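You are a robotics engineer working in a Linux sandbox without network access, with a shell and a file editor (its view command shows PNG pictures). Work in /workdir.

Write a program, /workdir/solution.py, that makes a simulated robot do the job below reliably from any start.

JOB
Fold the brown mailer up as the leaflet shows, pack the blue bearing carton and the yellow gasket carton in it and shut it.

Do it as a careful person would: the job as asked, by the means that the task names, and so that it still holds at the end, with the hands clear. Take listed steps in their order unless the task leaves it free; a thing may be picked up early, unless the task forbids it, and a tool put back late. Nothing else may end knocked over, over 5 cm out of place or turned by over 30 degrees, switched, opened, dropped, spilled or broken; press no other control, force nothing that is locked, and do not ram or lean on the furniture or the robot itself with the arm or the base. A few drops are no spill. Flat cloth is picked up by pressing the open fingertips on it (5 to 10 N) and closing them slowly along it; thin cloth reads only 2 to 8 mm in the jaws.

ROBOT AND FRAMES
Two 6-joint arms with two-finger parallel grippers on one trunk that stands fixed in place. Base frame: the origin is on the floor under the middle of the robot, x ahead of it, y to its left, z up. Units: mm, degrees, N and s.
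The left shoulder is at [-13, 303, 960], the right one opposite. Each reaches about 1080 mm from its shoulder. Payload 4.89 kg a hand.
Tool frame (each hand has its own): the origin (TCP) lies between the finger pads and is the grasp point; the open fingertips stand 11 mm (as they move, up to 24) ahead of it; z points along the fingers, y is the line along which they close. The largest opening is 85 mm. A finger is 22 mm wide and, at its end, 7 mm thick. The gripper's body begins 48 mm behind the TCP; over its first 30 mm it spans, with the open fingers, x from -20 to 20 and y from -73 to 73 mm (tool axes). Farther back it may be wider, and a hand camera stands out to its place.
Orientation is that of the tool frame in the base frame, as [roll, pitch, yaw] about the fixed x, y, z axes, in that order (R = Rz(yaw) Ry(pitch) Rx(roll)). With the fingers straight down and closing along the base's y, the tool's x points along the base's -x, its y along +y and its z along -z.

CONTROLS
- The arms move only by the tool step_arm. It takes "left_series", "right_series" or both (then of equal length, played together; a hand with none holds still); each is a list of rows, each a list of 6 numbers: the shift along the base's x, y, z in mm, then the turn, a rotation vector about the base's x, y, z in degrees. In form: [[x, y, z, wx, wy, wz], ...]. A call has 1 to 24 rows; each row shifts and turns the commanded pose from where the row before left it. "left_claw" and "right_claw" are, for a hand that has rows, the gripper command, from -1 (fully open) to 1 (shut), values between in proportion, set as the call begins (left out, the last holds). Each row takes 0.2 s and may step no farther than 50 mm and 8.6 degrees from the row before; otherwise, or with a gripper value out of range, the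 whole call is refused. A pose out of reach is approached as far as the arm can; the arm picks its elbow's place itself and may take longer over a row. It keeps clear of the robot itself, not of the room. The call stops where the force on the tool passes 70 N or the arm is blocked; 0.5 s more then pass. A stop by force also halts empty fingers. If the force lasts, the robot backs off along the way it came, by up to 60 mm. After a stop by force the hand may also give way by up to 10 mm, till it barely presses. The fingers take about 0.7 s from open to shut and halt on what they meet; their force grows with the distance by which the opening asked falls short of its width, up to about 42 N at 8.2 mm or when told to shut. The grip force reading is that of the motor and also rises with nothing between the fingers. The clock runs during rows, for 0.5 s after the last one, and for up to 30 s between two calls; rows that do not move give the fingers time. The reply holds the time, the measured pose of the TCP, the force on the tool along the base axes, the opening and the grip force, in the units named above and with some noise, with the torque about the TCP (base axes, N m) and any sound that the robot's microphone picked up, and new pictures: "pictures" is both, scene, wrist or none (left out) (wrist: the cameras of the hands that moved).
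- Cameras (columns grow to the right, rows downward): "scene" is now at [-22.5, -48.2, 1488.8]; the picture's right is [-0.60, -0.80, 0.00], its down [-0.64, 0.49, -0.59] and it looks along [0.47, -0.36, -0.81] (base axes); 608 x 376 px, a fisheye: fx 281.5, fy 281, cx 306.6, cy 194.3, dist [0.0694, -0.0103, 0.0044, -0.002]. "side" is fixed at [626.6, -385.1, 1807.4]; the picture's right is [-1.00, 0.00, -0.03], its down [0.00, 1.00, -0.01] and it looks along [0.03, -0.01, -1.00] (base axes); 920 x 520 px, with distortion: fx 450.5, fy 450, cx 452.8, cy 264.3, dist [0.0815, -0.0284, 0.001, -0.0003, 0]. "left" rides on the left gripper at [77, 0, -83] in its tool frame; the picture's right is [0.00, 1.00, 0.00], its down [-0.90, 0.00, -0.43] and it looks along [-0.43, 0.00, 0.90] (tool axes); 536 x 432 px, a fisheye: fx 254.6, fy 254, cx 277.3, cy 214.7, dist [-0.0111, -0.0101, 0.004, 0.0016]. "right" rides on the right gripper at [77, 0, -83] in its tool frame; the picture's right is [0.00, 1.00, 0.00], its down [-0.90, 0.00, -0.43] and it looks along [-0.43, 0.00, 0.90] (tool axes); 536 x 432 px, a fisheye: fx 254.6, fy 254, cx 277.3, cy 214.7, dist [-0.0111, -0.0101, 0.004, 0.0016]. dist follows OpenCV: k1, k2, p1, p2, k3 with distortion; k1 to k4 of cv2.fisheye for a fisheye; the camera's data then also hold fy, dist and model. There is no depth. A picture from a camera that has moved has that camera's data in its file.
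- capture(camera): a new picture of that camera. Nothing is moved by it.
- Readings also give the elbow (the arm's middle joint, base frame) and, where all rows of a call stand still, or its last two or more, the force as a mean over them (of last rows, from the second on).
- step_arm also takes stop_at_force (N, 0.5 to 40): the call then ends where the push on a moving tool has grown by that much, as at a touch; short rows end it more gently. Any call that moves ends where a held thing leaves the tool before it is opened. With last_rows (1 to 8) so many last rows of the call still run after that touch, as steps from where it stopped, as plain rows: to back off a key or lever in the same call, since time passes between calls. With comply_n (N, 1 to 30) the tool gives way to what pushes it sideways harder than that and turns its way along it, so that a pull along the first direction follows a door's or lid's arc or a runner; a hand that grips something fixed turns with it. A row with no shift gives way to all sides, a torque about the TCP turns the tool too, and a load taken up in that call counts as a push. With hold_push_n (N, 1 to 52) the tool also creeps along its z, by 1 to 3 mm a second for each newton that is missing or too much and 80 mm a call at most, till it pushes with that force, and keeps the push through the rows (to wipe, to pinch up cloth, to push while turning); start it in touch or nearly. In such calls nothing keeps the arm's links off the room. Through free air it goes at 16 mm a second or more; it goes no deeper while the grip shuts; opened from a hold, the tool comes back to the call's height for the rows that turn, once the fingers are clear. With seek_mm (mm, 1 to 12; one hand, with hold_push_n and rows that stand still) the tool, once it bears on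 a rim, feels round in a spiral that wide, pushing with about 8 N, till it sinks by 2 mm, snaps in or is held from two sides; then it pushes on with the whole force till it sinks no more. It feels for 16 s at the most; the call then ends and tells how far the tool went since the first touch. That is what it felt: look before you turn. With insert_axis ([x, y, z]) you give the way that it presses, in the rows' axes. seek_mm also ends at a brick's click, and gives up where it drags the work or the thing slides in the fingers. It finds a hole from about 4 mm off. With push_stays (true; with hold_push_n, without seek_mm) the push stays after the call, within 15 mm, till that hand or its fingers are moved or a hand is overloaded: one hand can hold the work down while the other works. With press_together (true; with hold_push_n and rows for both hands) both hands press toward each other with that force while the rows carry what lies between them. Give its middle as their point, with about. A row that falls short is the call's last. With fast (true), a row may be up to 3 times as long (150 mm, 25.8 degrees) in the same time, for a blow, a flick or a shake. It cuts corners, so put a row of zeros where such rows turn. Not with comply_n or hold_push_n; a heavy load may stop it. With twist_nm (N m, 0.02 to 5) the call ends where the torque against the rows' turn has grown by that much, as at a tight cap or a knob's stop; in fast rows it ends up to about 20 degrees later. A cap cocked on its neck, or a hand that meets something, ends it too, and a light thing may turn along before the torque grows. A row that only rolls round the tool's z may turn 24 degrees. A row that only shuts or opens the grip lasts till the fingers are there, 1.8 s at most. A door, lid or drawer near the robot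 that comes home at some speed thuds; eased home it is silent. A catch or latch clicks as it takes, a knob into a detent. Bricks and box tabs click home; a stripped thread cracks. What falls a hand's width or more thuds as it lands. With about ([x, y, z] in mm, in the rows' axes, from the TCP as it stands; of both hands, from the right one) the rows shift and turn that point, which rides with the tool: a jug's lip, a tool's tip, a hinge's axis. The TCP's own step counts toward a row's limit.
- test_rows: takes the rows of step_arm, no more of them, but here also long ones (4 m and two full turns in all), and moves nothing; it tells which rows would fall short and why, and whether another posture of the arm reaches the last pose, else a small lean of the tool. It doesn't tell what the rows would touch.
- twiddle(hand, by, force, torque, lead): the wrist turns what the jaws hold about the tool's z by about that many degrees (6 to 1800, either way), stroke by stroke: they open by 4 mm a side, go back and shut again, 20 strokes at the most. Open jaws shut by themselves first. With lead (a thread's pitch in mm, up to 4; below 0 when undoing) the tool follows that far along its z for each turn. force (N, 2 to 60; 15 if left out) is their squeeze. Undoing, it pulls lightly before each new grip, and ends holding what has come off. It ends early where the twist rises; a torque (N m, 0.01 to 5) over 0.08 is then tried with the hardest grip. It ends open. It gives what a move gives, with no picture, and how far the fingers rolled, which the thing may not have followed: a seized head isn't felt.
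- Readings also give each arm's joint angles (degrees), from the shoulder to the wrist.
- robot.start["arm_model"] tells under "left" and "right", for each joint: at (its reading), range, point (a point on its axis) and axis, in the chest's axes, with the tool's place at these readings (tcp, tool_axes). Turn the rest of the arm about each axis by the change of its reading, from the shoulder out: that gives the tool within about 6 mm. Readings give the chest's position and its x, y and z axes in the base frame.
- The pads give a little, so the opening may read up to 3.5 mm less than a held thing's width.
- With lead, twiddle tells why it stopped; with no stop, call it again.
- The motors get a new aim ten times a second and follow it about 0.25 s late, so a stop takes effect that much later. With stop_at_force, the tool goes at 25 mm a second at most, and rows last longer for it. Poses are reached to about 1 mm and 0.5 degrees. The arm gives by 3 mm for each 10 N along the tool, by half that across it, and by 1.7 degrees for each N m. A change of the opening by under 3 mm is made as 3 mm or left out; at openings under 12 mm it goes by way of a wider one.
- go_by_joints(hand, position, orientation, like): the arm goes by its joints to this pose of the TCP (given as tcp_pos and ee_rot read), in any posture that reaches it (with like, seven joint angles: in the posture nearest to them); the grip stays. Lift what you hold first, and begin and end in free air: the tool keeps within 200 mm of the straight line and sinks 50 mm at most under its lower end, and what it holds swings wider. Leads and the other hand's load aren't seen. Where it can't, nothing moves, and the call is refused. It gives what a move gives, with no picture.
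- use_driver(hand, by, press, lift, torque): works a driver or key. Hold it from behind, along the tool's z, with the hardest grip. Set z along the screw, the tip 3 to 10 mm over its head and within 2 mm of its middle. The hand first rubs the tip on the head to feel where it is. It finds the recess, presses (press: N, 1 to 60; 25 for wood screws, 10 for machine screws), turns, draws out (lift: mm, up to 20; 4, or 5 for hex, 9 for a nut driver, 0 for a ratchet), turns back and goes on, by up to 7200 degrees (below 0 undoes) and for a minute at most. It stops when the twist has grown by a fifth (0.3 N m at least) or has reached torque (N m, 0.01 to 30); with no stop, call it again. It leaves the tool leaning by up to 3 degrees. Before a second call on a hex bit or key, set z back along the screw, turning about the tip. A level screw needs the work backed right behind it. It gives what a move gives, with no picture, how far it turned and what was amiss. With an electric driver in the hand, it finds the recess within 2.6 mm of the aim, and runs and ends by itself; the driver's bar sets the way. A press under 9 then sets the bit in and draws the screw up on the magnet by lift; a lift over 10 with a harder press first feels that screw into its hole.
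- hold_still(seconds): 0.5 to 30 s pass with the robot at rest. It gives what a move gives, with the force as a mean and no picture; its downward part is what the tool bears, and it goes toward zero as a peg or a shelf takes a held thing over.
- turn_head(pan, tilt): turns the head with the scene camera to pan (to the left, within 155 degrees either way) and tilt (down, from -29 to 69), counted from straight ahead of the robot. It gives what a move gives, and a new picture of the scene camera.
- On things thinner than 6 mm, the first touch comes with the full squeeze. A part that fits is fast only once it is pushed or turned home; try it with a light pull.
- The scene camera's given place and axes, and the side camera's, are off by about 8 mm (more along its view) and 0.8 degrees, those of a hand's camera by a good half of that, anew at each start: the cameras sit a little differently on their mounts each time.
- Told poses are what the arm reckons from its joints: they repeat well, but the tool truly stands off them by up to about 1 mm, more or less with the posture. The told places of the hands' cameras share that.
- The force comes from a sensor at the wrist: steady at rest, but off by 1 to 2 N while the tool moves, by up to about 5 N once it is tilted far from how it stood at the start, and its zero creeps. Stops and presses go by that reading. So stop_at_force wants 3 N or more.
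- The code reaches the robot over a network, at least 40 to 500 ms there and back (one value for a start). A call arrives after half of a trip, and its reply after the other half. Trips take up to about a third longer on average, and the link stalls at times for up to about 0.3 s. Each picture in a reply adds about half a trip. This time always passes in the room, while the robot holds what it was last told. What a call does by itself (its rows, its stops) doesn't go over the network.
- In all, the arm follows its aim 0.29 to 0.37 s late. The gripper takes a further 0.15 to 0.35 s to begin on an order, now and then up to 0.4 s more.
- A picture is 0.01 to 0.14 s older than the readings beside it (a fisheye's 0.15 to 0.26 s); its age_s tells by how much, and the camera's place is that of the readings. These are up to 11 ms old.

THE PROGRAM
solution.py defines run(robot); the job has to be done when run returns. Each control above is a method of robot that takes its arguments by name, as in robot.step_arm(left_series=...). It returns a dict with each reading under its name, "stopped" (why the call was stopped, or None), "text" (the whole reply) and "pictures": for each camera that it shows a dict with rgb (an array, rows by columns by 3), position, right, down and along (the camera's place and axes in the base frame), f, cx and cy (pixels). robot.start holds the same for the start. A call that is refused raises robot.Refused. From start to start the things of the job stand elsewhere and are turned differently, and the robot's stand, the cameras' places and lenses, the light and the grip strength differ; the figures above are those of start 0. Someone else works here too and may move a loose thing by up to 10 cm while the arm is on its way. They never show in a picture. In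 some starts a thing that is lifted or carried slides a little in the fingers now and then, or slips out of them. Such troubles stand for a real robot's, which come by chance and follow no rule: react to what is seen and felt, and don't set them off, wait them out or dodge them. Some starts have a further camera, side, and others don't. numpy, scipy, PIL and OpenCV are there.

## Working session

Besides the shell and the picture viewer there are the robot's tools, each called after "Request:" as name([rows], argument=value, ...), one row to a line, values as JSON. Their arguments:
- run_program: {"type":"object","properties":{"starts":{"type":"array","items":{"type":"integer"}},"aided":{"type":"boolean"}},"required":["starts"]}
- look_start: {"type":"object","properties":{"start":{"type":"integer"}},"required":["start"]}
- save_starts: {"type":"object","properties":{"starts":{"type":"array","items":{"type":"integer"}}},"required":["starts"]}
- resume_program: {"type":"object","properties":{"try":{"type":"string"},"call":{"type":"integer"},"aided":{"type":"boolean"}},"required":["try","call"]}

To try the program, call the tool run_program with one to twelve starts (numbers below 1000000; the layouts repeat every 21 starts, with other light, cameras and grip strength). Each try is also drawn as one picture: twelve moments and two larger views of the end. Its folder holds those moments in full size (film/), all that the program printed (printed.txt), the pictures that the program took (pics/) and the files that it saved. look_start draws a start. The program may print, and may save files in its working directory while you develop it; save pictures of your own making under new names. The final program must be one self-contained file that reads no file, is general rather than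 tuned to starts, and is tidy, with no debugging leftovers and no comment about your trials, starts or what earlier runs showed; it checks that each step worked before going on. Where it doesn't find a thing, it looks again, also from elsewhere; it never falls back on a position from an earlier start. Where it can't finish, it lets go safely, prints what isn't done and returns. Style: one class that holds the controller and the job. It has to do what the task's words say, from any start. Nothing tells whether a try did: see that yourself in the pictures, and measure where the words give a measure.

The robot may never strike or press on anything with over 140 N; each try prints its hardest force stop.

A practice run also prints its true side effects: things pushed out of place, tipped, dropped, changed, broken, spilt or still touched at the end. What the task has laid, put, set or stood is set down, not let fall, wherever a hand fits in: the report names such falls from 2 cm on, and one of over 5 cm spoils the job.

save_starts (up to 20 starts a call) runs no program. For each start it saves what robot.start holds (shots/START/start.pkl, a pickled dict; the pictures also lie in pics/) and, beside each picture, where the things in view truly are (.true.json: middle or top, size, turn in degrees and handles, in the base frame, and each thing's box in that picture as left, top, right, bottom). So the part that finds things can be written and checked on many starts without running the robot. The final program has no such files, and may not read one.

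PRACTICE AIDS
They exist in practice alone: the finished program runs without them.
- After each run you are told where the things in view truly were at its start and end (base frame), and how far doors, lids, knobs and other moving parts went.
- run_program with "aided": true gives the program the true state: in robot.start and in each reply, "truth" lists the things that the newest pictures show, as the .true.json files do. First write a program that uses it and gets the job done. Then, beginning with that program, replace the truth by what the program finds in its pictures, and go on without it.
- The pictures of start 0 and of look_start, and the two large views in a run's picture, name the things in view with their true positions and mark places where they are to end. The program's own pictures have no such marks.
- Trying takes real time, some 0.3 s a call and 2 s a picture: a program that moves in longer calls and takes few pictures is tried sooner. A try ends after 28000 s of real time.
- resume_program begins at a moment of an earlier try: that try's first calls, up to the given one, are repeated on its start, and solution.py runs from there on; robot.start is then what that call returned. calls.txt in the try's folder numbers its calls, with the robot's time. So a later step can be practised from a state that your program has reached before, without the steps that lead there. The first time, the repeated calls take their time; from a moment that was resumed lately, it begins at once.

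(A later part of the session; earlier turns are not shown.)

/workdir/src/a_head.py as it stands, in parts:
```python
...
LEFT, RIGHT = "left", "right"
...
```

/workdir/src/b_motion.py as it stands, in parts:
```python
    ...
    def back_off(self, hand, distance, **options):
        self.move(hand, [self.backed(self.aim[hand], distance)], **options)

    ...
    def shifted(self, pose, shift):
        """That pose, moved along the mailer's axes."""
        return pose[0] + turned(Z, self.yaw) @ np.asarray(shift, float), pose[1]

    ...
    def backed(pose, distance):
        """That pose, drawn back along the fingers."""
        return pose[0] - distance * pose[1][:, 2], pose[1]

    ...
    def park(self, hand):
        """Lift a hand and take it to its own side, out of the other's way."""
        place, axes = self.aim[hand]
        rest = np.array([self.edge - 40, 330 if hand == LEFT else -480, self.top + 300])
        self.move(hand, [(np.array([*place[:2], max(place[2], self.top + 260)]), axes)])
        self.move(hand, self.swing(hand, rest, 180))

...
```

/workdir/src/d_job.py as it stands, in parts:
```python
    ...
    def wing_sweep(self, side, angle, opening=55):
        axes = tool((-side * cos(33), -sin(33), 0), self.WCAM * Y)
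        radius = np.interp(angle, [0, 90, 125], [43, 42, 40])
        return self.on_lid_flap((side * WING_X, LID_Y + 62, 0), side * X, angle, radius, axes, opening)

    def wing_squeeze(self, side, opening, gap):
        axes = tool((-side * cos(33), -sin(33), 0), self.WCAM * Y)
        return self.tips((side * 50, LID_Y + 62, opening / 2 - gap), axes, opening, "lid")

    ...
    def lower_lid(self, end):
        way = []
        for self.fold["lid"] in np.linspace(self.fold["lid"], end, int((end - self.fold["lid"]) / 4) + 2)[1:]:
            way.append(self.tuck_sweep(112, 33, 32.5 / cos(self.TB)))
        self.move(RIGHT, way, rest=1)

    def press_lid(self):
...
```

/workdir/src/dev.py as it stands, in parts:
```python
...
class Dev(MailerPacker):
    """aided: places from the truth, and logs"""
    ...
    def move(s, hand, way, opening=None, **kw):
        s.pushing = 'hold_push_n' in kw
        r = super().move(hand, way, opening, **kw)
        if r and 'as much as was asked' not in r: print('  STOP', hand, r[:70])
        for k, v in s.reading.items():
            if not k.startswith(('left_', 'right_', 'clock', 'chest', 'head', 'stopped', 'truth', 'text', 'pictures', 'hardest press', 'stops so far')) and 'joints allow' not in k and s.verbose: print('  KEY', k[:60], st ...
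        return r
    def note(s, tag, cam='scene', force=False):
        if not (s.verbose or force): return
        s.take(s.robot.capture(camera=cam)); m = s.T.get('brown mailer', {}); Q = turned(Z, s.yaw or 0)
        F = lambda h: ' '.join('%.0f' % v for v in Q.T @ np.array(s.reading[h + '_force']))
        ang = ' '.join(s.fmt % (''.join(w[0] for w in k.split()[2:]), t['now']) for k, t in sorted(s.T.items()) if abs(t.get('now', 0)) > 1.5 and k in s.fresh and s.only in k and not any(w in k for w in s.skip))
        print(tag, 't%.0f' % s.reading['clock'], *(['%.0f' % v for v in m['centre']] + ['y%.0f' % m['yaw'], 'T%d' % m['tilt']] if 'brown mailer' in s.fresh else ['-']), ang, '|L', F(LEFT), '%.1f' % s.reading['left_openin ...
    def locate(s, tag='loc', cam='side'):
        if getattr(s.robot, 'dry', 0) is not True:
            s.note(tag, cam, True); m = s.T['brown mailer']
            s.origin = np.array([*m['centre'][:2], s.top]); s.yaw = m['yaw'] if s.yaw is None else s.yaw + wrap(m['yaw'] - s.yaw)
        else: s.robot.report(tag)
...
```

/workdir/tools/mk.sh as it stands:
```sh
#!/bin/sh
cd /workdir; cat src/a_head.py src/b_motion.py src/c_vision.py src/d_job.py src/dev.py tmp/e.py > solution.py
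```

```bash
cd /workdir
tail -1 runs/044_start4/calls.txt; cat > tmp/e.py <<'EOF'
def run(robot):
    x=Dev(robot,635); x.yaw=-90; x.locate('s','left'); x.origin=np.array([700.5,-97.5,740]); x.yaw=-91
    x.fold={f'{h} {n}':90 for h in(LEFT,RIGHT) for n in("outer", "top", "inner", "back ear", "front ear")}; x.fold.update(front=90,back=90,lid=68)
    x.skip=('wall','ear'); x.note0=x.note; x.note=lambda t,c='left':x.note0(t,'left')
    x.back_off(RIGHT,12,mm=4); x.note('12'); x.back_off(RIGHT,15,mm=5); x.note('27')
    x.press_lid(); x.note('after'); x.park(RIGHT); robot.hold_still(seconds=10); x.note0('end','side'); x.park(LEFT); x.note0('end','side'); x.note0('end','scene')
EOF
tools/mk.sh
```

```text
363 636.3 s capture
```

Request:
resume_program(try="runs/044_start4", call=363, aided=true)

```text
start 4: the program ran to its end; ended at 678 s after 22 calls; force stops 0; side effects: none; picture: runs/045_start4/film.png
truly, at the start (base frame, mm): brown mailer middle [789.0, -264.0, 741.0], turned -86.0 degrees; blue bearing carton middle [809.0, 65.0, 749.0], turned 123.0 degrees; brown mailer inside top [793.0, -263.0, 743.0], turned -86.0 degrees; yellow gasket carton middle [760.0, -614.0, 750.0], turned 70.0 degrees; brown mailer left inner wall middle [777.0, -70.0, 741.0], turned to 0.0 degrees (shut 90.0, open 0.0); brown mailer left front ear middle [695.0, -154.0, 741.0], turned to -0.0 degrees (shut 90.0, open 0.0); brown mailer left wall top middle [779.0, -104.0, 741.0], turned to 0.0 degrees (shut 90.0, open 0.0); brown mailer left outer wall middle [781.0, -139.0, 741.0], turned to -0.0 degrees (shut 90.0, open 0.0); brown mailer right front ear middle [710.0, -384.0, 741.0], turned to -0.0 degrees (shut 90.0, open 0.0); brown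 mailer front wall middle [701.0, -269.0, 741.0], turned to 0.0 degrees (shut 90.0, open 0.0); brown mailer left back ear middle [868.0, -143.0, 741.0], turned to 0.0 degrees (shut 90.0, open 0.0); brown mailer right inner wall middle [801.0, -457.0, 741.0], turned to 0.0 degrees (shut 90.0, open 0.0); brown mailer right wall top middle [799.0, -423.0, 741.0], turned to 0.0 degrees (shut 90.0, open 0.0); brown mailer right outer wall middle [797.0, -388.0, 741.0], turned to -0.0 degrees (shut 90.0, open 0.0)
truly, at the end (base frame, mm): brown mailer middle [703.0, -99.0, 741.0], turned -91.0 degrees; yellow gasket carton middle [699.0, -116.0, 753.0], turned 0.0 degrees; brown mailer right wall top middle [702.0, -189.0, 805.0], turned to 86.5 degrees (shut 90.0, open 0.0); brown mailer right lid wing middle [700.0, -178.0, 790.0], turned to 96.8 degrees (shut 90.0, open 0.0); brown mailer right outer wall middle [702.0, -193.0, 773.0], turned to 89.6 degrees (shut 90.0, open 0.0); brown mailer right inner wall middle [702.0, -186.0, 774.0], turned to 92.8 degrees (shut 90.0, open 0.0); brown mailer left wall top middle [705.0, -9.0, 804.0], turned to 93.9 degrees (shut 90.0, open 0.0); brown mailer left outer wall middle [705.0, -6.0, 773.0], turned to 89.6 degrees (shut 90.0, open 0.0); brown mailer left lid wing middle [703.0, -25.0, 791.0], turned to 108.7 degrees (shut 90.0, open 0.0); brown mailer left inner wall middle [705.0, -13.0, 773.0], turned to 85.4 degrees (shut 90.0, open 0.0)
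truly, parts that move: brown mailer left inner wall turns from 90 (shut) to 0 (open) degrees: 0 at the start, 0 to 85.4 on the way, 85.4 at the end; brown mailer left front ear turns from 90 (shut) to 0 (open) degrees: -0 at the start, -0 to -0 on the way, -0 at the end; brown mailer left wall top turns from 90 (shut) to 0 (open) degrees: 0 at the start, 0 to 94 on the way, 93.9 at the end; brown mailer left outer wall turns from 90 (shut) to 0 (open) degrees: -0 at the start, -0 to 89.6 on the way, 89.6 at the end; brown mailer right front ear turns from 90 (shut) to 0 (open) degrees: -0 at the start, -0 to -0 on the way, -0 at the end; brown mailer front wall turns from 90 (shut) to 0 (open) degrees: 0 at the start, 0 to 89.8 on the way, 89.5 at the end; brown mailer left back ear turns from 90 (shut) to 0 (open) degrees: 0 at the start, 0 to 0 on the way, 0 at the end; brown mailer right inner wall turns from 90 (shut) to 0 (open) degrees: 0 at the start, 0 to 92.8 on the way, 92.8 at the end
s t636 704 -99 741 y-91 T0 bw=91 fw=90 liw=85 llw=103 low=90 lwt=94 l=67 riw=93 rlw=97 row=90 rwt=86 tf=108 |L -0 -0 -2 71.9 |R 1 1 -0 36.0
12 t639 703 -99 741 y-91 T0 llw=103 l=65 rlw=97 tf=105 |L -0 -0 -2 71.9 |R 1 2 -2 34.3
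27 t641 703 -99 741 y-91 T0 llw=103 l=65 rlw=97 tf=105 |L -0 -0 -2 71.9 |R 1 2 -3 34.3
free t646 703 -99 741 y-91 T0 llw=103 l=65 rlw=97 tf=105 |L -0 -1 -2 71.9 |R -0 0 0 0.0
75 t650 703 -99 741 y-91 T0 llw=104 l=79 rlw=97 tf=99 |L -0 -1 -2 71.9 |R 1 -3 16 0.0
  OFF r [ 2.  -0.5  6. ] 0.4 652.8 [-8.5 -3.6 40.6]
62 t653 703 -99 741 y-91 T0 llw=107 l=81 rlw=97 tf=97 |L -1 -1 -2 71.9 |R 4 -8 41 0.0
after t655 703 -99 741 y-91 T0 llw=109 l=81 rlw=97 tf=97 |L -0 -0 -2 71.9 |R 0 1 -0 0.0
end t660 703 -99 741 y-91 T0 llw=109 l=81 rlw=97 tf=97 |L -1 -0 -2 71.9 |R -1 1 0 0.0
end t677 703 -99 741 y-91 T0 llw=109 rlw=97 |L -1 0 -0 71.9 |R -1 1 -0 0.0
end t677 703 -99 741 y-91 T0 llw=109 rlw=97 |L -1 0 -0 71.9 |R -1 1 -0 0.0
```

```bash
cd /workdir
cat > tmp/e.py <<'EOF'
def run(robot):
    x=Dev(robot,635); x.yaw=-90; x.locate('s'); x.origin=np.array([700.5,-97.5,740]); x.yaw=-91
    x.fold={f'{h} {n}':90 for h in(LEFT,RIGHT) for n in("outer", "top", "inner", "back ear", "front ear")}; x.fold.update(front=90,back=90,lid=-7)
    x.only='wing'; x.fmt='%s=%.1f'
    def trial(o,t):
        for opening, gap in ((20, 1), (o, 0)): x.move(LEFT, [x.wing_squeeze(-1, opening, gap)], opening, mm=4, rest=1)
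        if t: robot.hold_still(seconds=t)
        x.note('held %d %d'%(o,t),LEFT)
        x.move(LEFT,[x.wing_squeeze(-1,52,5)],52,mm=8,rest=2)
        x.move(LEFT,[x.shifted(x.wing_squeeze(-1,72,7),(-8,0,0))],72,mm=8,rest=2); x.note('   set',LEFT)
        x.move(LEFT,[x.backed(x.wing_sweep(-1,80,72),10)]); x.move(LEFT,[x.wing_sweep(-1,a,55) for a in(80,)],55,rest=2); x.move(LEFT,[x.wing_sweep(-1,a,55) for a in(95,110,125)],mm=10)
        x.move(LEFT, [x.wing_squeeze(-1, 36, 4)], 36, mm=4, rest=1)
    trial(14,0); trial(14,25); trial(10,0); trial(4,0); trial(4,25); trial(0,0)
EOF
tools/mk.sh
```

```text
(no output)
```

Request:
resume_program(try="runs/041_start4", call=303, aided=true)

```text
start 4: the program ran to its end; ended at 693 s after 66 calls; force stops 0; side effects: spares box front is still touched; spares box left dust is still touched; picture: runs/046_start4/film.png
truly, at the start (base frame, mm): brown mailer middle [789.0, -264.0, 741.0], turned -86.0 degrees; blue bearing carton middle [809.0, 65.0, 749.0], turned 123.0 degrees; brown mailer inside top [793.0, -263.0, 743.0], turned -86.0 degrees; yellow gasket carton middle [760.0, -614.0, 750.0], turned 70.0 degrees; brown mailer left inner wall middle [777.0, -70.0, 741.0], turned to 0.0 degrees (shut 90.0, open 0.0); brown mailer left front ear middle [695.0, -154.0, 741.0], turned to -0.0 degrees (shut 90.0, open 0.0); brown mailer left wall top middle [779.0, -104.0, 741.0], turned to 0.0 degrees (shut 90.0, open 0.0); brown mailer left outer wall middle [781.0, -139.0, 741.0], turned to -0.0 degrees (shut 90.0, open 0.0); brown mailer right front ear middle [710.0, -384.0, 741.0], turned to -0.0 degrees (shut 90.0, open 0.0); brown mailer front wall middle [701.0, -269.0,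 741.0], turned to 0.0 degrees (shut 90.0, open 0.0); brown mailer left back ear middle [868.0, -143.0, 741.0], turned to 0.0 degrees (shut 90.0, open 0.0); brown mailer right inner wall middle [801.0, -457.0, 741.0], turned to 0.0 degrees (shut 90.0, open 0.0); brown mailer right wall top middle [799.0, -423.0, 741.0], turned to 0.0 degrees (shut 90.0, open 0.0); brown mailer right outer wall middle [797.0, -388.0, 741.0], turned to -0.0 degrees (shut 90.0, open 0.0)
truly, at the end (base frame, mm): brown mailer middle [701.0, -99.0, 743.0], turned -92.0 degrees; blue bearing carton middle [710.0, -43.0, 753.0], turned 90.0 degrees; brown mailer inside top [705.0, -99.0, 744.0], turned -92.0 degrees; yellow gasket carton middle [704.0, -117.0, 754.0], turned -2.0 degrees; brown mailer left lid wing middle [753.0, -36.0, 862.0], turned to 137.0 degrees (shut 90.0, open 0.0); brown mailer front wall middle [644.0, -97.0, 775.0], turned to 88.8 degrees (shut 90.0, open 0.0); brown mailer right wall top middle [699.0, -190.0, 806.0], turned to 86.4 degrees (shut 90.0, open 0.0); brown mailer right inner wall middle [698.0, -186.0, 775.0], turned to 92.9 degrees (shut 90.0, open 0.0); brown mailer lid middle [766.0, -102.0, 859.0], turned to -6.5 degrees (shut 90.0, open 0.0); brown mailer right outer wall middle [698.0, -193.0, 774.0], turned to 89.6 degrees (shut 90.0, open 0.0); brown mailer left wall top middle [705.0, -9.0, 806.0], turned to 93.9 degrees (shut 90.0, open 0.0); brown mailer tuck flap middle [780.0, -102.0, 940.0], turned to -5.2 degrees (shut 90.0, open 0.0); brown mailer right back ear middle [730.0, -190.0, 772.0], turned to 89.5 degrees (shut 90.0, open 0.0); brown mailer left back ear middle [736.0, -10.0, 772.0], turned to 89.5 degrees (shut 90.0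, open 0.0); brown mailer left inner wall middle [704.0, -13.0, 774.0], turned to 85.5 degrees (shut 90.0, open 0.0); brown mailer left outer wall middle [704.0, -6.0, 775.0], turned to 89.6 degrees (shut 90.0, open 0.0)
truly, parts that move: brown mailer left inner wall turns from 90 (shut) to 0 (open) degrees: 0 at the start, 0 to 85.5 on the way, 85.5 at the end; brown mailer left front ear turns from 90 (shut) to 0 (open) degrees: -0 at the start, -0 to -0 on the way, -0 at the end; brown mailer left wall top turns from 90 (shut) to 0 (open) degrees: 0 at the start, 0 to 94 on the way, 93.9 at the end; brown mailer left outer wall turns from 90 (shut) to 0 (open) degrees: -0 at the start, -0 to 89.6 on the way, 89.6 at the end; brown mailer right front ear turns from 90 (shut) to 0 (open) degrees: -0 at the start, -0 to -0 on the way, -0 at the end; brown mailer front wall turns from 90 (shut) to 0 (open) degrees: 0 at the start, 0 to 90.8 on the way, 88.8 at the end; brown mailer left back ear turns from 90 (shut) to 0 (open) degrees: 0 at the start, 0 to 89.5 on the way, 89.5 at the end; brown mailer right inner wall turns from 90 (shut) to 0 (open) degrees: 0 at the start, 0 to 92.9 on the way, 92.9 at the end
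s t547 701 -98 742 y-92 T0 bw=90 fw=90 lbe=90 liw=85 llw=138 low=90 lwt=94 l=-7 riw=93 row=90 rwt=87 tf=-5 |L -2 -1 -2 37.0 |R 1 2 -0 3.3
held 14 0 t551 701 -98 742 y-91 T0 llw=163.6 |L -1 -1 -2 14.5 |R 0 2 -0 3.3
   set t555 701 -98 742 y-91 T0 llw=92.2 |L -1 -1 -2 72.3 |R 0 2 -0 2.6
held 14 25 t566 705 -101 746 y-95 T3 llw=92.4 |L -3 -3 -4 57.1 |R 3 4 3 4.0
   set t596 700 -97 743 y-91 T1 llw=92.3 |L -1 -1 -2 72.3 |R 0 1 1 3.3
held 10 0 t607 704 -101 747 y-96 T4 llw=103.2 |L -3 -4 -3 56.8 |R 2 5 2 4.3
   set t612 700 -96 747 y-91 T3 llw=92.3 |L -1 -0 -1 72.9 |R -0 1 -1 2.6
held 4 0 t623 705 -101 748 y-96 T4 llw=107.5 |L -1 -6 -3 56.1 |R -1 7 1 4.3
   set t628 701 -96 747 y-92 T3 llw=92.3 |L -0 -0 -2 72.9 |R -0 2 -2 2.6
held 4 25 t640 700 -99 743 y-91 T1 llw=172.0 |L -1 -0 -2 7.6 |R 0 2 -2 2.6
   set t670 700 -99 743 y-92 T1 llw=103.5 |L 0 -0 -2 71.9 |R -0 1 -3 2.6
held 0 0 t681 700 -99 743 y-92 T1 llw=172.0 |L -2 -1 -0 7.9 |R 0 3 -2 2.6
   set t686 700 -99 743 y-92 T1 llw=103.5 |L -0 -0 -2 72.3 |R -0 1 -2 2.6
```

```bash
cd /workdir
for r in 008 009 010 011 012 013 014 015; do d=$(ls -d runs/${r}_*); echo "== $d"; sed -n '/^def run/,$p' $d/solution.py | cut -c1-170 | head -14; tail -7 $d/printed.txt | cut -c1-130; done 2>&1 | head -150
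```

```text
== runs/008_start9
def run(robot):
    x=X(robot); x.cap('side'); x.box()
    Z=[0,0,1]
    RH=frame([-.6,-.15,-.78],x=[1,0,0])
    x.go(right=x.tip((-20,45,80),RH),rc=1)
    x.go(right=x.tip((-20,45,18),RH))
    x.go(right=x.tip((-20,45,-5),RH),mm=5,stop_at_force=4)
    x.go(right=(x.cmd['right'][0]+[0,0,-8],None),wait=2); x.st('press')
    RL=frame([0,0,-1],x=[0,-1,0])
    x0=-25
    x.go(left=x.tip((x0,-140,100),RL),lc=1)
    x.go(left=x.tip((x0,-135,10),RL),mm=20)
    x.go(left=x.tip((x0,-135,-5),RL),mm=3,stop_at_force=3); z0=x.lt('left')[2]; print(x.lt('left'),x.lf('left'))
    for y in(-135,-129,-127.5,-126):
[ -24.7 -135.4    0.4] [0.1 0.  1.3]
-135 [ -26.  -134.4    0.5] [0.2 0.2 0.2]
-129 [ -25.8 -129.3    0.4] [ 0.3 -2.9  0.9]
-127.5 [ -25.6 -128.1    0.5] [-0.1 -3.5  1.4]
-126 [ -25.5 -126.     0.4] [-0.5 -3.4  1.3]
5 [ -25.8 -126.1    4.7] [-0.1 -3.1 -0.7]  M [699.0, -162.0, 743.0] -120.0 1 bw=1 fw=1
10 [ -25.9 -125.7   10.5] [ 0.1 -2.7 -1. ]  M [699.0, -162.0, 744.0] -120.0 3 bw=3 fw=2
== runs/009_start9
def run(robot):
    x=X(robot); x.cap('side'); x.box()
    Z=[0,0,1]
    RH=frame([-.6,-.15,-.78],x=[1,0,0])
    def hold(p):
        x.go(right=x.tip((*p,18),RH),rc=1)
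        x.go(right=x.tip((*p,-5),RH),mm=5,stop_at_force=4)
        x.go(right=(x.cmd['right'][0]+[0,0,-9]+x.Q@[-1.5,0,0],None),wait=2); x.st('press')
    x.go(right=x.tip((-20,10,80),RH),rc=1)
    RL=frame([0,0,-1],x=[0,-1,0])
    x0=-25; z0=.4
    x.go(left=x.tip((x0,-140,100),RL),lc=1)
    hold((-20,10))
    x.go(left=x.tip((x0,-135,10),RL),mm=20)
-110 [ -60.1 -110.6   27.6] [-0.1  0.   0. ]  M [697.0, -160.0, 741.0] -120.0 0 
-55 [-60.6 -55.5  27.1] [ 0.3 -0.1  0.4]  M [697.0, -160.0, 741.0] -120.0 0 
-110 [ -60.5 -110.    27.6] [ 0.2  0.3 -0.1]  M [697.0, -160.0, 741.0] -120.0 0 
-45 [-60.5 -45.6  27.6] [ 0.2 -0.5  0.3]  M [697.0, -160.0, 741.0] -120.0 0 
-35 [-60.2 -35.9  27.3] [ 0.2 -0.2  0.1]  M [697.0, -160.0, 741.0] -120.0 0 
-110 [ -60.3 -109.5   27.5] [-0.   0.1  0.3]  M [697.0, -160.0, 741.0] -120.0 0 
 M [697.0, -160.0, 741.0] -120.0 0 
== runs/010_start4
def run(robot):
    x=X(robot); x.cap('side'); x.box()
    hp=x.B(-25,-56.5,1.5); H=frame([1,0,0],y=[0,0,1])
    def P(a,r=62,up=0):
        W=rot([0,1,0],a); return (hp+W@[-r,0,up],W@H)
    x.go(right=P(45,130),rc=0)
    x.go(right=P(12,110,-20)); x.st()
    x.go(right=P(12,60,-10),mm=10); x.st()
    x.go(rc=1,wait=5,pics='wrist'); x.st(); x.ang()
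    a0=12
    def rep(t):
        p,R=x.pose('right'); F=np.array(x.last['right_force']); M=np.array(x.last['right_wrist_torque'])+np.cross(p-hp,F)/1000
        print(t,F,'M %.2f'%M[1],x.last['right_opening'],end=''); x.ang()
    for a in (30,60,90,110,130):
  File "solution.py", line 84, in rep
    p,R=x.pose('right'); F=np.array(x.last['right_force']); M=np.array(x.last['right_wrist_torque'])+np.cross(p-hp,F)/1000
        ~~~~~~^^^^^^^^^
  File "solution.py", line 27, in pose
    return np.array(s.last[h+'_tcp_pos'],float),Rot.from_euler('xyz',s.last[h+'_ee_rot'],degrees=True).as_matrix()
                    ~~~~~~^^^^^^^^^^^^^^
KeyError: 'right_tcp_pos'
== runs/011_start4
def run(robot):
    x=X(robot); x.cap('side'); x.box()
    hp=x.B(-25,-56.5,1.5); H=frame([1,0,0],y=[0,0,1])
    def P(a,r=62,up=0):
        W=rot([0,1,0],a); return (hp+W@[-r,0,up],W@H)
    x.go(right=P(45,130),rc=0.3)
    x.go(right=P(12,110,-20))
    x.go(right=P(12,60,-10),mm=10)
    x.go(rc=1,wait=5)
    a0=12
    def rep(t):
        p,R=x.pose('right'); F=np.array(x.last['right_force']); M=np.array(x.last['right_wrist_torque'])+np.cross(p-hp,F)/1000
        print(t,F,'M %.2f'%M[1],x.last['right_opening'],end=''); x.ang()
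    for a in (95,125,150):
   free [-0.2  1.4  1.5] M -0.20 85.1 M [809.0, -214.0, 742.0] -92.0 0 fw=65
   away [0.3 0.8 0.2] M 0.06 84.8 M [809.0, -214.0, 742.0] -92.0 0 fw=65
   10s [0.3 0.8 0.2] M 0.06 84.8 M [809.0, -214.0, 742.0] -92.0 0 fw=65
held 150 [-0.8  1.4  3.5] M -0.43 2.6 M [809.0, -213.0, 742.0] -90.0 0 fw=128
   free [-0.5  1.6  4. ] M -0.30 86.1 M [820.0, -213.0, 741.0] -91.0 0 fw=73
   away [0.2 1.3 0.7] M -0.02 85.1 M [820.0, -213.0, 742.0] -91.0 0 fw=70
   10s [0.2 1.3 0.7] M -0.02 85.1 M [820.0, -213.0, 742.0] -91.0 0 fw=70
== runs/012_start4
def run(robot):
    x=X(robot); x.cap('side'); x.box()
    hp=x.B(-25,-56.5,1.5); H=frame([1,0,0],y=[0,0,1])
    def P(a,r=62,up=0):
        W=rot([0,1,0],a); return (hp+W@[-r,0,up],W@H)
    x.go(right=P(45,130),rc=0.3)
    x.go(right=P(12,110,-20))
    x.go(right=P(12,60,-10),mm=10)
    x.go(rc=1,wait=5)
    def rep(t):
        p,R=x.pose('right'); F=np.array(x.last['right_force']); M=np.array(x.last['right_wrist_torque'])+np.cross(p-hp,F)/1000
        print(t,F,'M %.2f'%M[1],end=''); x.ang()
    def arc(a,b,**k): x.go(right=[P(c,60) for c in np.linspace(a,b,int(abs(a-b)/7)+2)[1:]],**k)
    def free(a):
  16 [0.1 1.7 4.3] M -0.26 M [728.0, -214.0, 741.0] -90.0 0 fw=94
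   free [ 0.8 -0.8 -3.1] M -0.26 M [753.0, -215.0, 742.0] -91.0 0 fw=49
held [0.4 1.5 2.6] M -0.10 M [754.0, -214.0, 741.0] -90.0 0 fw=94
   free [ 0.7 -0.2 -2.2] M -0.18 M [780.0, -213.0, 742.0] -92.0 0 fw=48
held [0.5 0.7 3. ] M -0.35 M [781.0, -210.0, 742.0] -90.0 0 fw=124
10 [0.  0.9 2.8] M -0.40 M [781.0, -210.0, 742.0] -90.0 0 fw=124
   free [ 0.3 -0.5 -1.4] M -0.05 M [803.0, -210.0, 742.0] -90.0 0 fw=66
== runs/013_start4
def run(robot):
    x=X(robot); x.cap('side'); x.box()
    x.go(rc=.4,wait=3); p,R=x.cmd['right']; x.go(right=(p-70*R[:,2],R))
    x.cap('side'); x.box()
    RR=frame([-.26,0,-.97],x=[0,-1,0]); RH=frame([.5,0,-.87],x=[-1,0,0])
    x.go(right=x.tip((60,-110,100),RR),left=x.tip((-60,30,120),RH),lc=1,rc=1)
    x.go(right=x.tip((60,-105,45),RR),left=x.tip((-60,30,16),RH))
    x.go(left=x.tip((-60,30,-5),RH),mm=5,stop_at_force=4)
    x.go(left=(x.cmd['left'][0]+[0,0,-12],None),wait=2); x.st('press')
    def W(a,r=48,side=1):
        t=np.radians(a); return x.tip((60,-56.5-r*np.cos(t)-side*(1.5*np.sin(t)+11),3+r*np.sin(t)-side*1.5*np.cos(t)),RR)
    def rep(t): print(t,x.lt('right'),x.lf('right'),end=''); x.ang()
    x.go(right=[W(a) for a in range(90,151,10)],mm=10,wait=2,pics='wrist'); rep('150')
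    x.go(right=[W(a) for a in range(160,176,5)],mm=10,wait=2,pics='wrist'); rep('175')
  STOP stopped in row 4 (right hand): the force on the tool changed by as much as was asked; the 
fr [124.5  -0.3   3.4] [-0.5 -0.3  4.8] M [807.0, -214.0, 741.0] -92.0 0 fw=38 lfe=-4 rfe=-4
slide [130.5   0.7   3.5] [-3.9  0.7  4.2] M [807.0, -215.0, 741.0] -92.0 0 fw=38 lfe=-4 rfe=-4
slide [138.5   0.7   3.8] [-3.9  1.6  4.4] M [807.0, -215.0, 742.0] -92.0 0 fw=38 lfe=-4 rfe=-4
slide [146.7   1.2   3.6] [-3.7  0.5  4.8] M [807.0, -215.0, 742.0] -92.0 0 fw=38 lfe=-4 rfe=-4
slide [154.4   1.    3.2] [-5.2  0.9  4.7] M [807.0, -216.0, 742.0] -92.0 0 fw=38 lfe=-4 rfe=-4
 M [807.0, -216.0, 742.0] -92.0 0 fw=38 lfe=-4 rfe=-4
== runs/014_start17
def run(robot):
    x=X(robot); x.cap('side'); x.box(); Z=[0,0,1]
    D=frame([0,0,-1],x=[-1,0,0])
    x.go(left=([560,300,1000],D))
    def trial(p,R,turn,shift,depth,c=(0,70),deg=3,**kw):
        x.box()
        x.go(right=x.tip((*p,70),R,10.7)); x.go(right=x.tip((*p,10),R,10.7))
        x.go(right=x.tip((*p,3-depth),R,10.7),mm=6,wait=1); f=x.lf('right')
        P,Q=x.cmd['right']; C=x.B(*c,0); want=x.o+0
        W=[(C+rot(Z,turn*t)@(P-C)+np.array([*shift,0])*t,rot(Z,turn*t)@Q) for t in np.linspace(0,1,13)[1:]]
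        x.go(right=W,**kw); f2=x.lf('right')
        x.go(right=(x.cmd['right'][0]+[0,0,70],None),pics='wrist')
        print(p,depth,'want',C+rot(Z,turn)@(x.o-C)+[*shift,0],round(np.degrees(np.arctan2(x.Q[1,0],x.Q[0,0]))+turn),f,f2,end=''); x.ang()
    Ry=frame([0,0,-1],x=[0,-1,0]); Rx=frame([0,0,-1],x=[1,0,0])
(125, 0) 6 want [ 738.5 -293.3  740. ] -113 [-0.2 -3.  11.5] [2.3 2.1 9.8] M [738.0, -295.0, 742.0] -110.0 0 
(160, 0) 3 want [ 733.8 -318.9  740. ] -90 [ 0.3 -1.6  8.8] [-1.6 -2.9  7.6] M [736.0, -317.0, 742.0] -95.0 0 
(0, 88) 3 want [ 742.3 -293.5  740. ] -115 [ 0.4 -2.1  6.8] [-1.5  1.4  5.8] M [736.0, -317.0, 742.0] -95.0 0 
```

```bash
cd /workdir; ls; ls src tools tmp | head -120; wc -l src/*
```

```text
pics
runs
shots
solution.py
src
start0
tmp
tools
src:
a_head.py
b_motion.py
c_vision.py
d_job.py
dev.py

tmp:
a.png
avg.png
avg.py
avg2.py
b.png
bf.py
c.py
e.py
e_full.py
e_part.py
g.py
k.py
lf.py
m.png
r_0_left.png
r_0_right.png
r_0_side.png
r_10_left.png
r_10_right.png
r_10_side.png
r_11_left.png
r_11_right.png
r_11_side.png
r_12_left.png
r_12_right.png
r_12_side.png
r_13_left.png
r_13_right.png
r_13_side.png
r_14_left.png
r_14_right.png
r_14_side.png
r_15_left.png
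r_15_right.png
r_15_side.png
r_16_left.png
r_16_right.png
r_16_side.png
r_17_left.png
r_17_right.png
r_17_side.png
r_18_left.png
r_18_right.png
r_18_side.png
r_19_left.png
r_19_right.png
r_19_side.png
r_1_left.png
r_1_right.png
r_1_side.png
r_20_left.png
r_20_right.png
r_20_side.png
r_21_left.png
r_21_right.png
r_21_side.png
r_22_left.png
r_22_right.png
r_22_side.png
r_23_left.png
r_23_right.png
r_23_side.png
r_24_left.png
r_24_right.png
r_24_side.png
r_25_left.png
r_25_right.png
r_25_side.png
r_26_left.png
r_26_right.png
r_26_side.png
r_27_left.png
r_27_right.png
r_27_side.png
r_28_left.png
r_28_right.png
r_28_side.png
r_29_left.png
r_29_right.png
r_29_side.png
r_2_left.png
r_2_right.png
r_2_side.png
r_30_left.png
r_30_right.png
r_30_side.png
r_31_left.png
r_31_right.png
r_31_side.png
r_32_left.png
r_32_right.png
r_32_side.png
r_33_left.png
r_33_right.png
r_33_side.png
r_34_left.png
r_34_right.png
r_34_side.png
r_35_left.png
r_35_right.png
r_35_side.png
r_36_left.png
r_36_right.png
r_36_side.png
r_37_left.png
r_37_right.png
r_37_side.png
r_38_left.png
r_38_right.png
r_38_side.png
r_39_left.png
r_39_right.png
  101 src/a_head.py
  134 src/b_motion.py
    0 src/c_vision.py
  310 src/d_job.py
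   42 src/dev.py
  587 total
```

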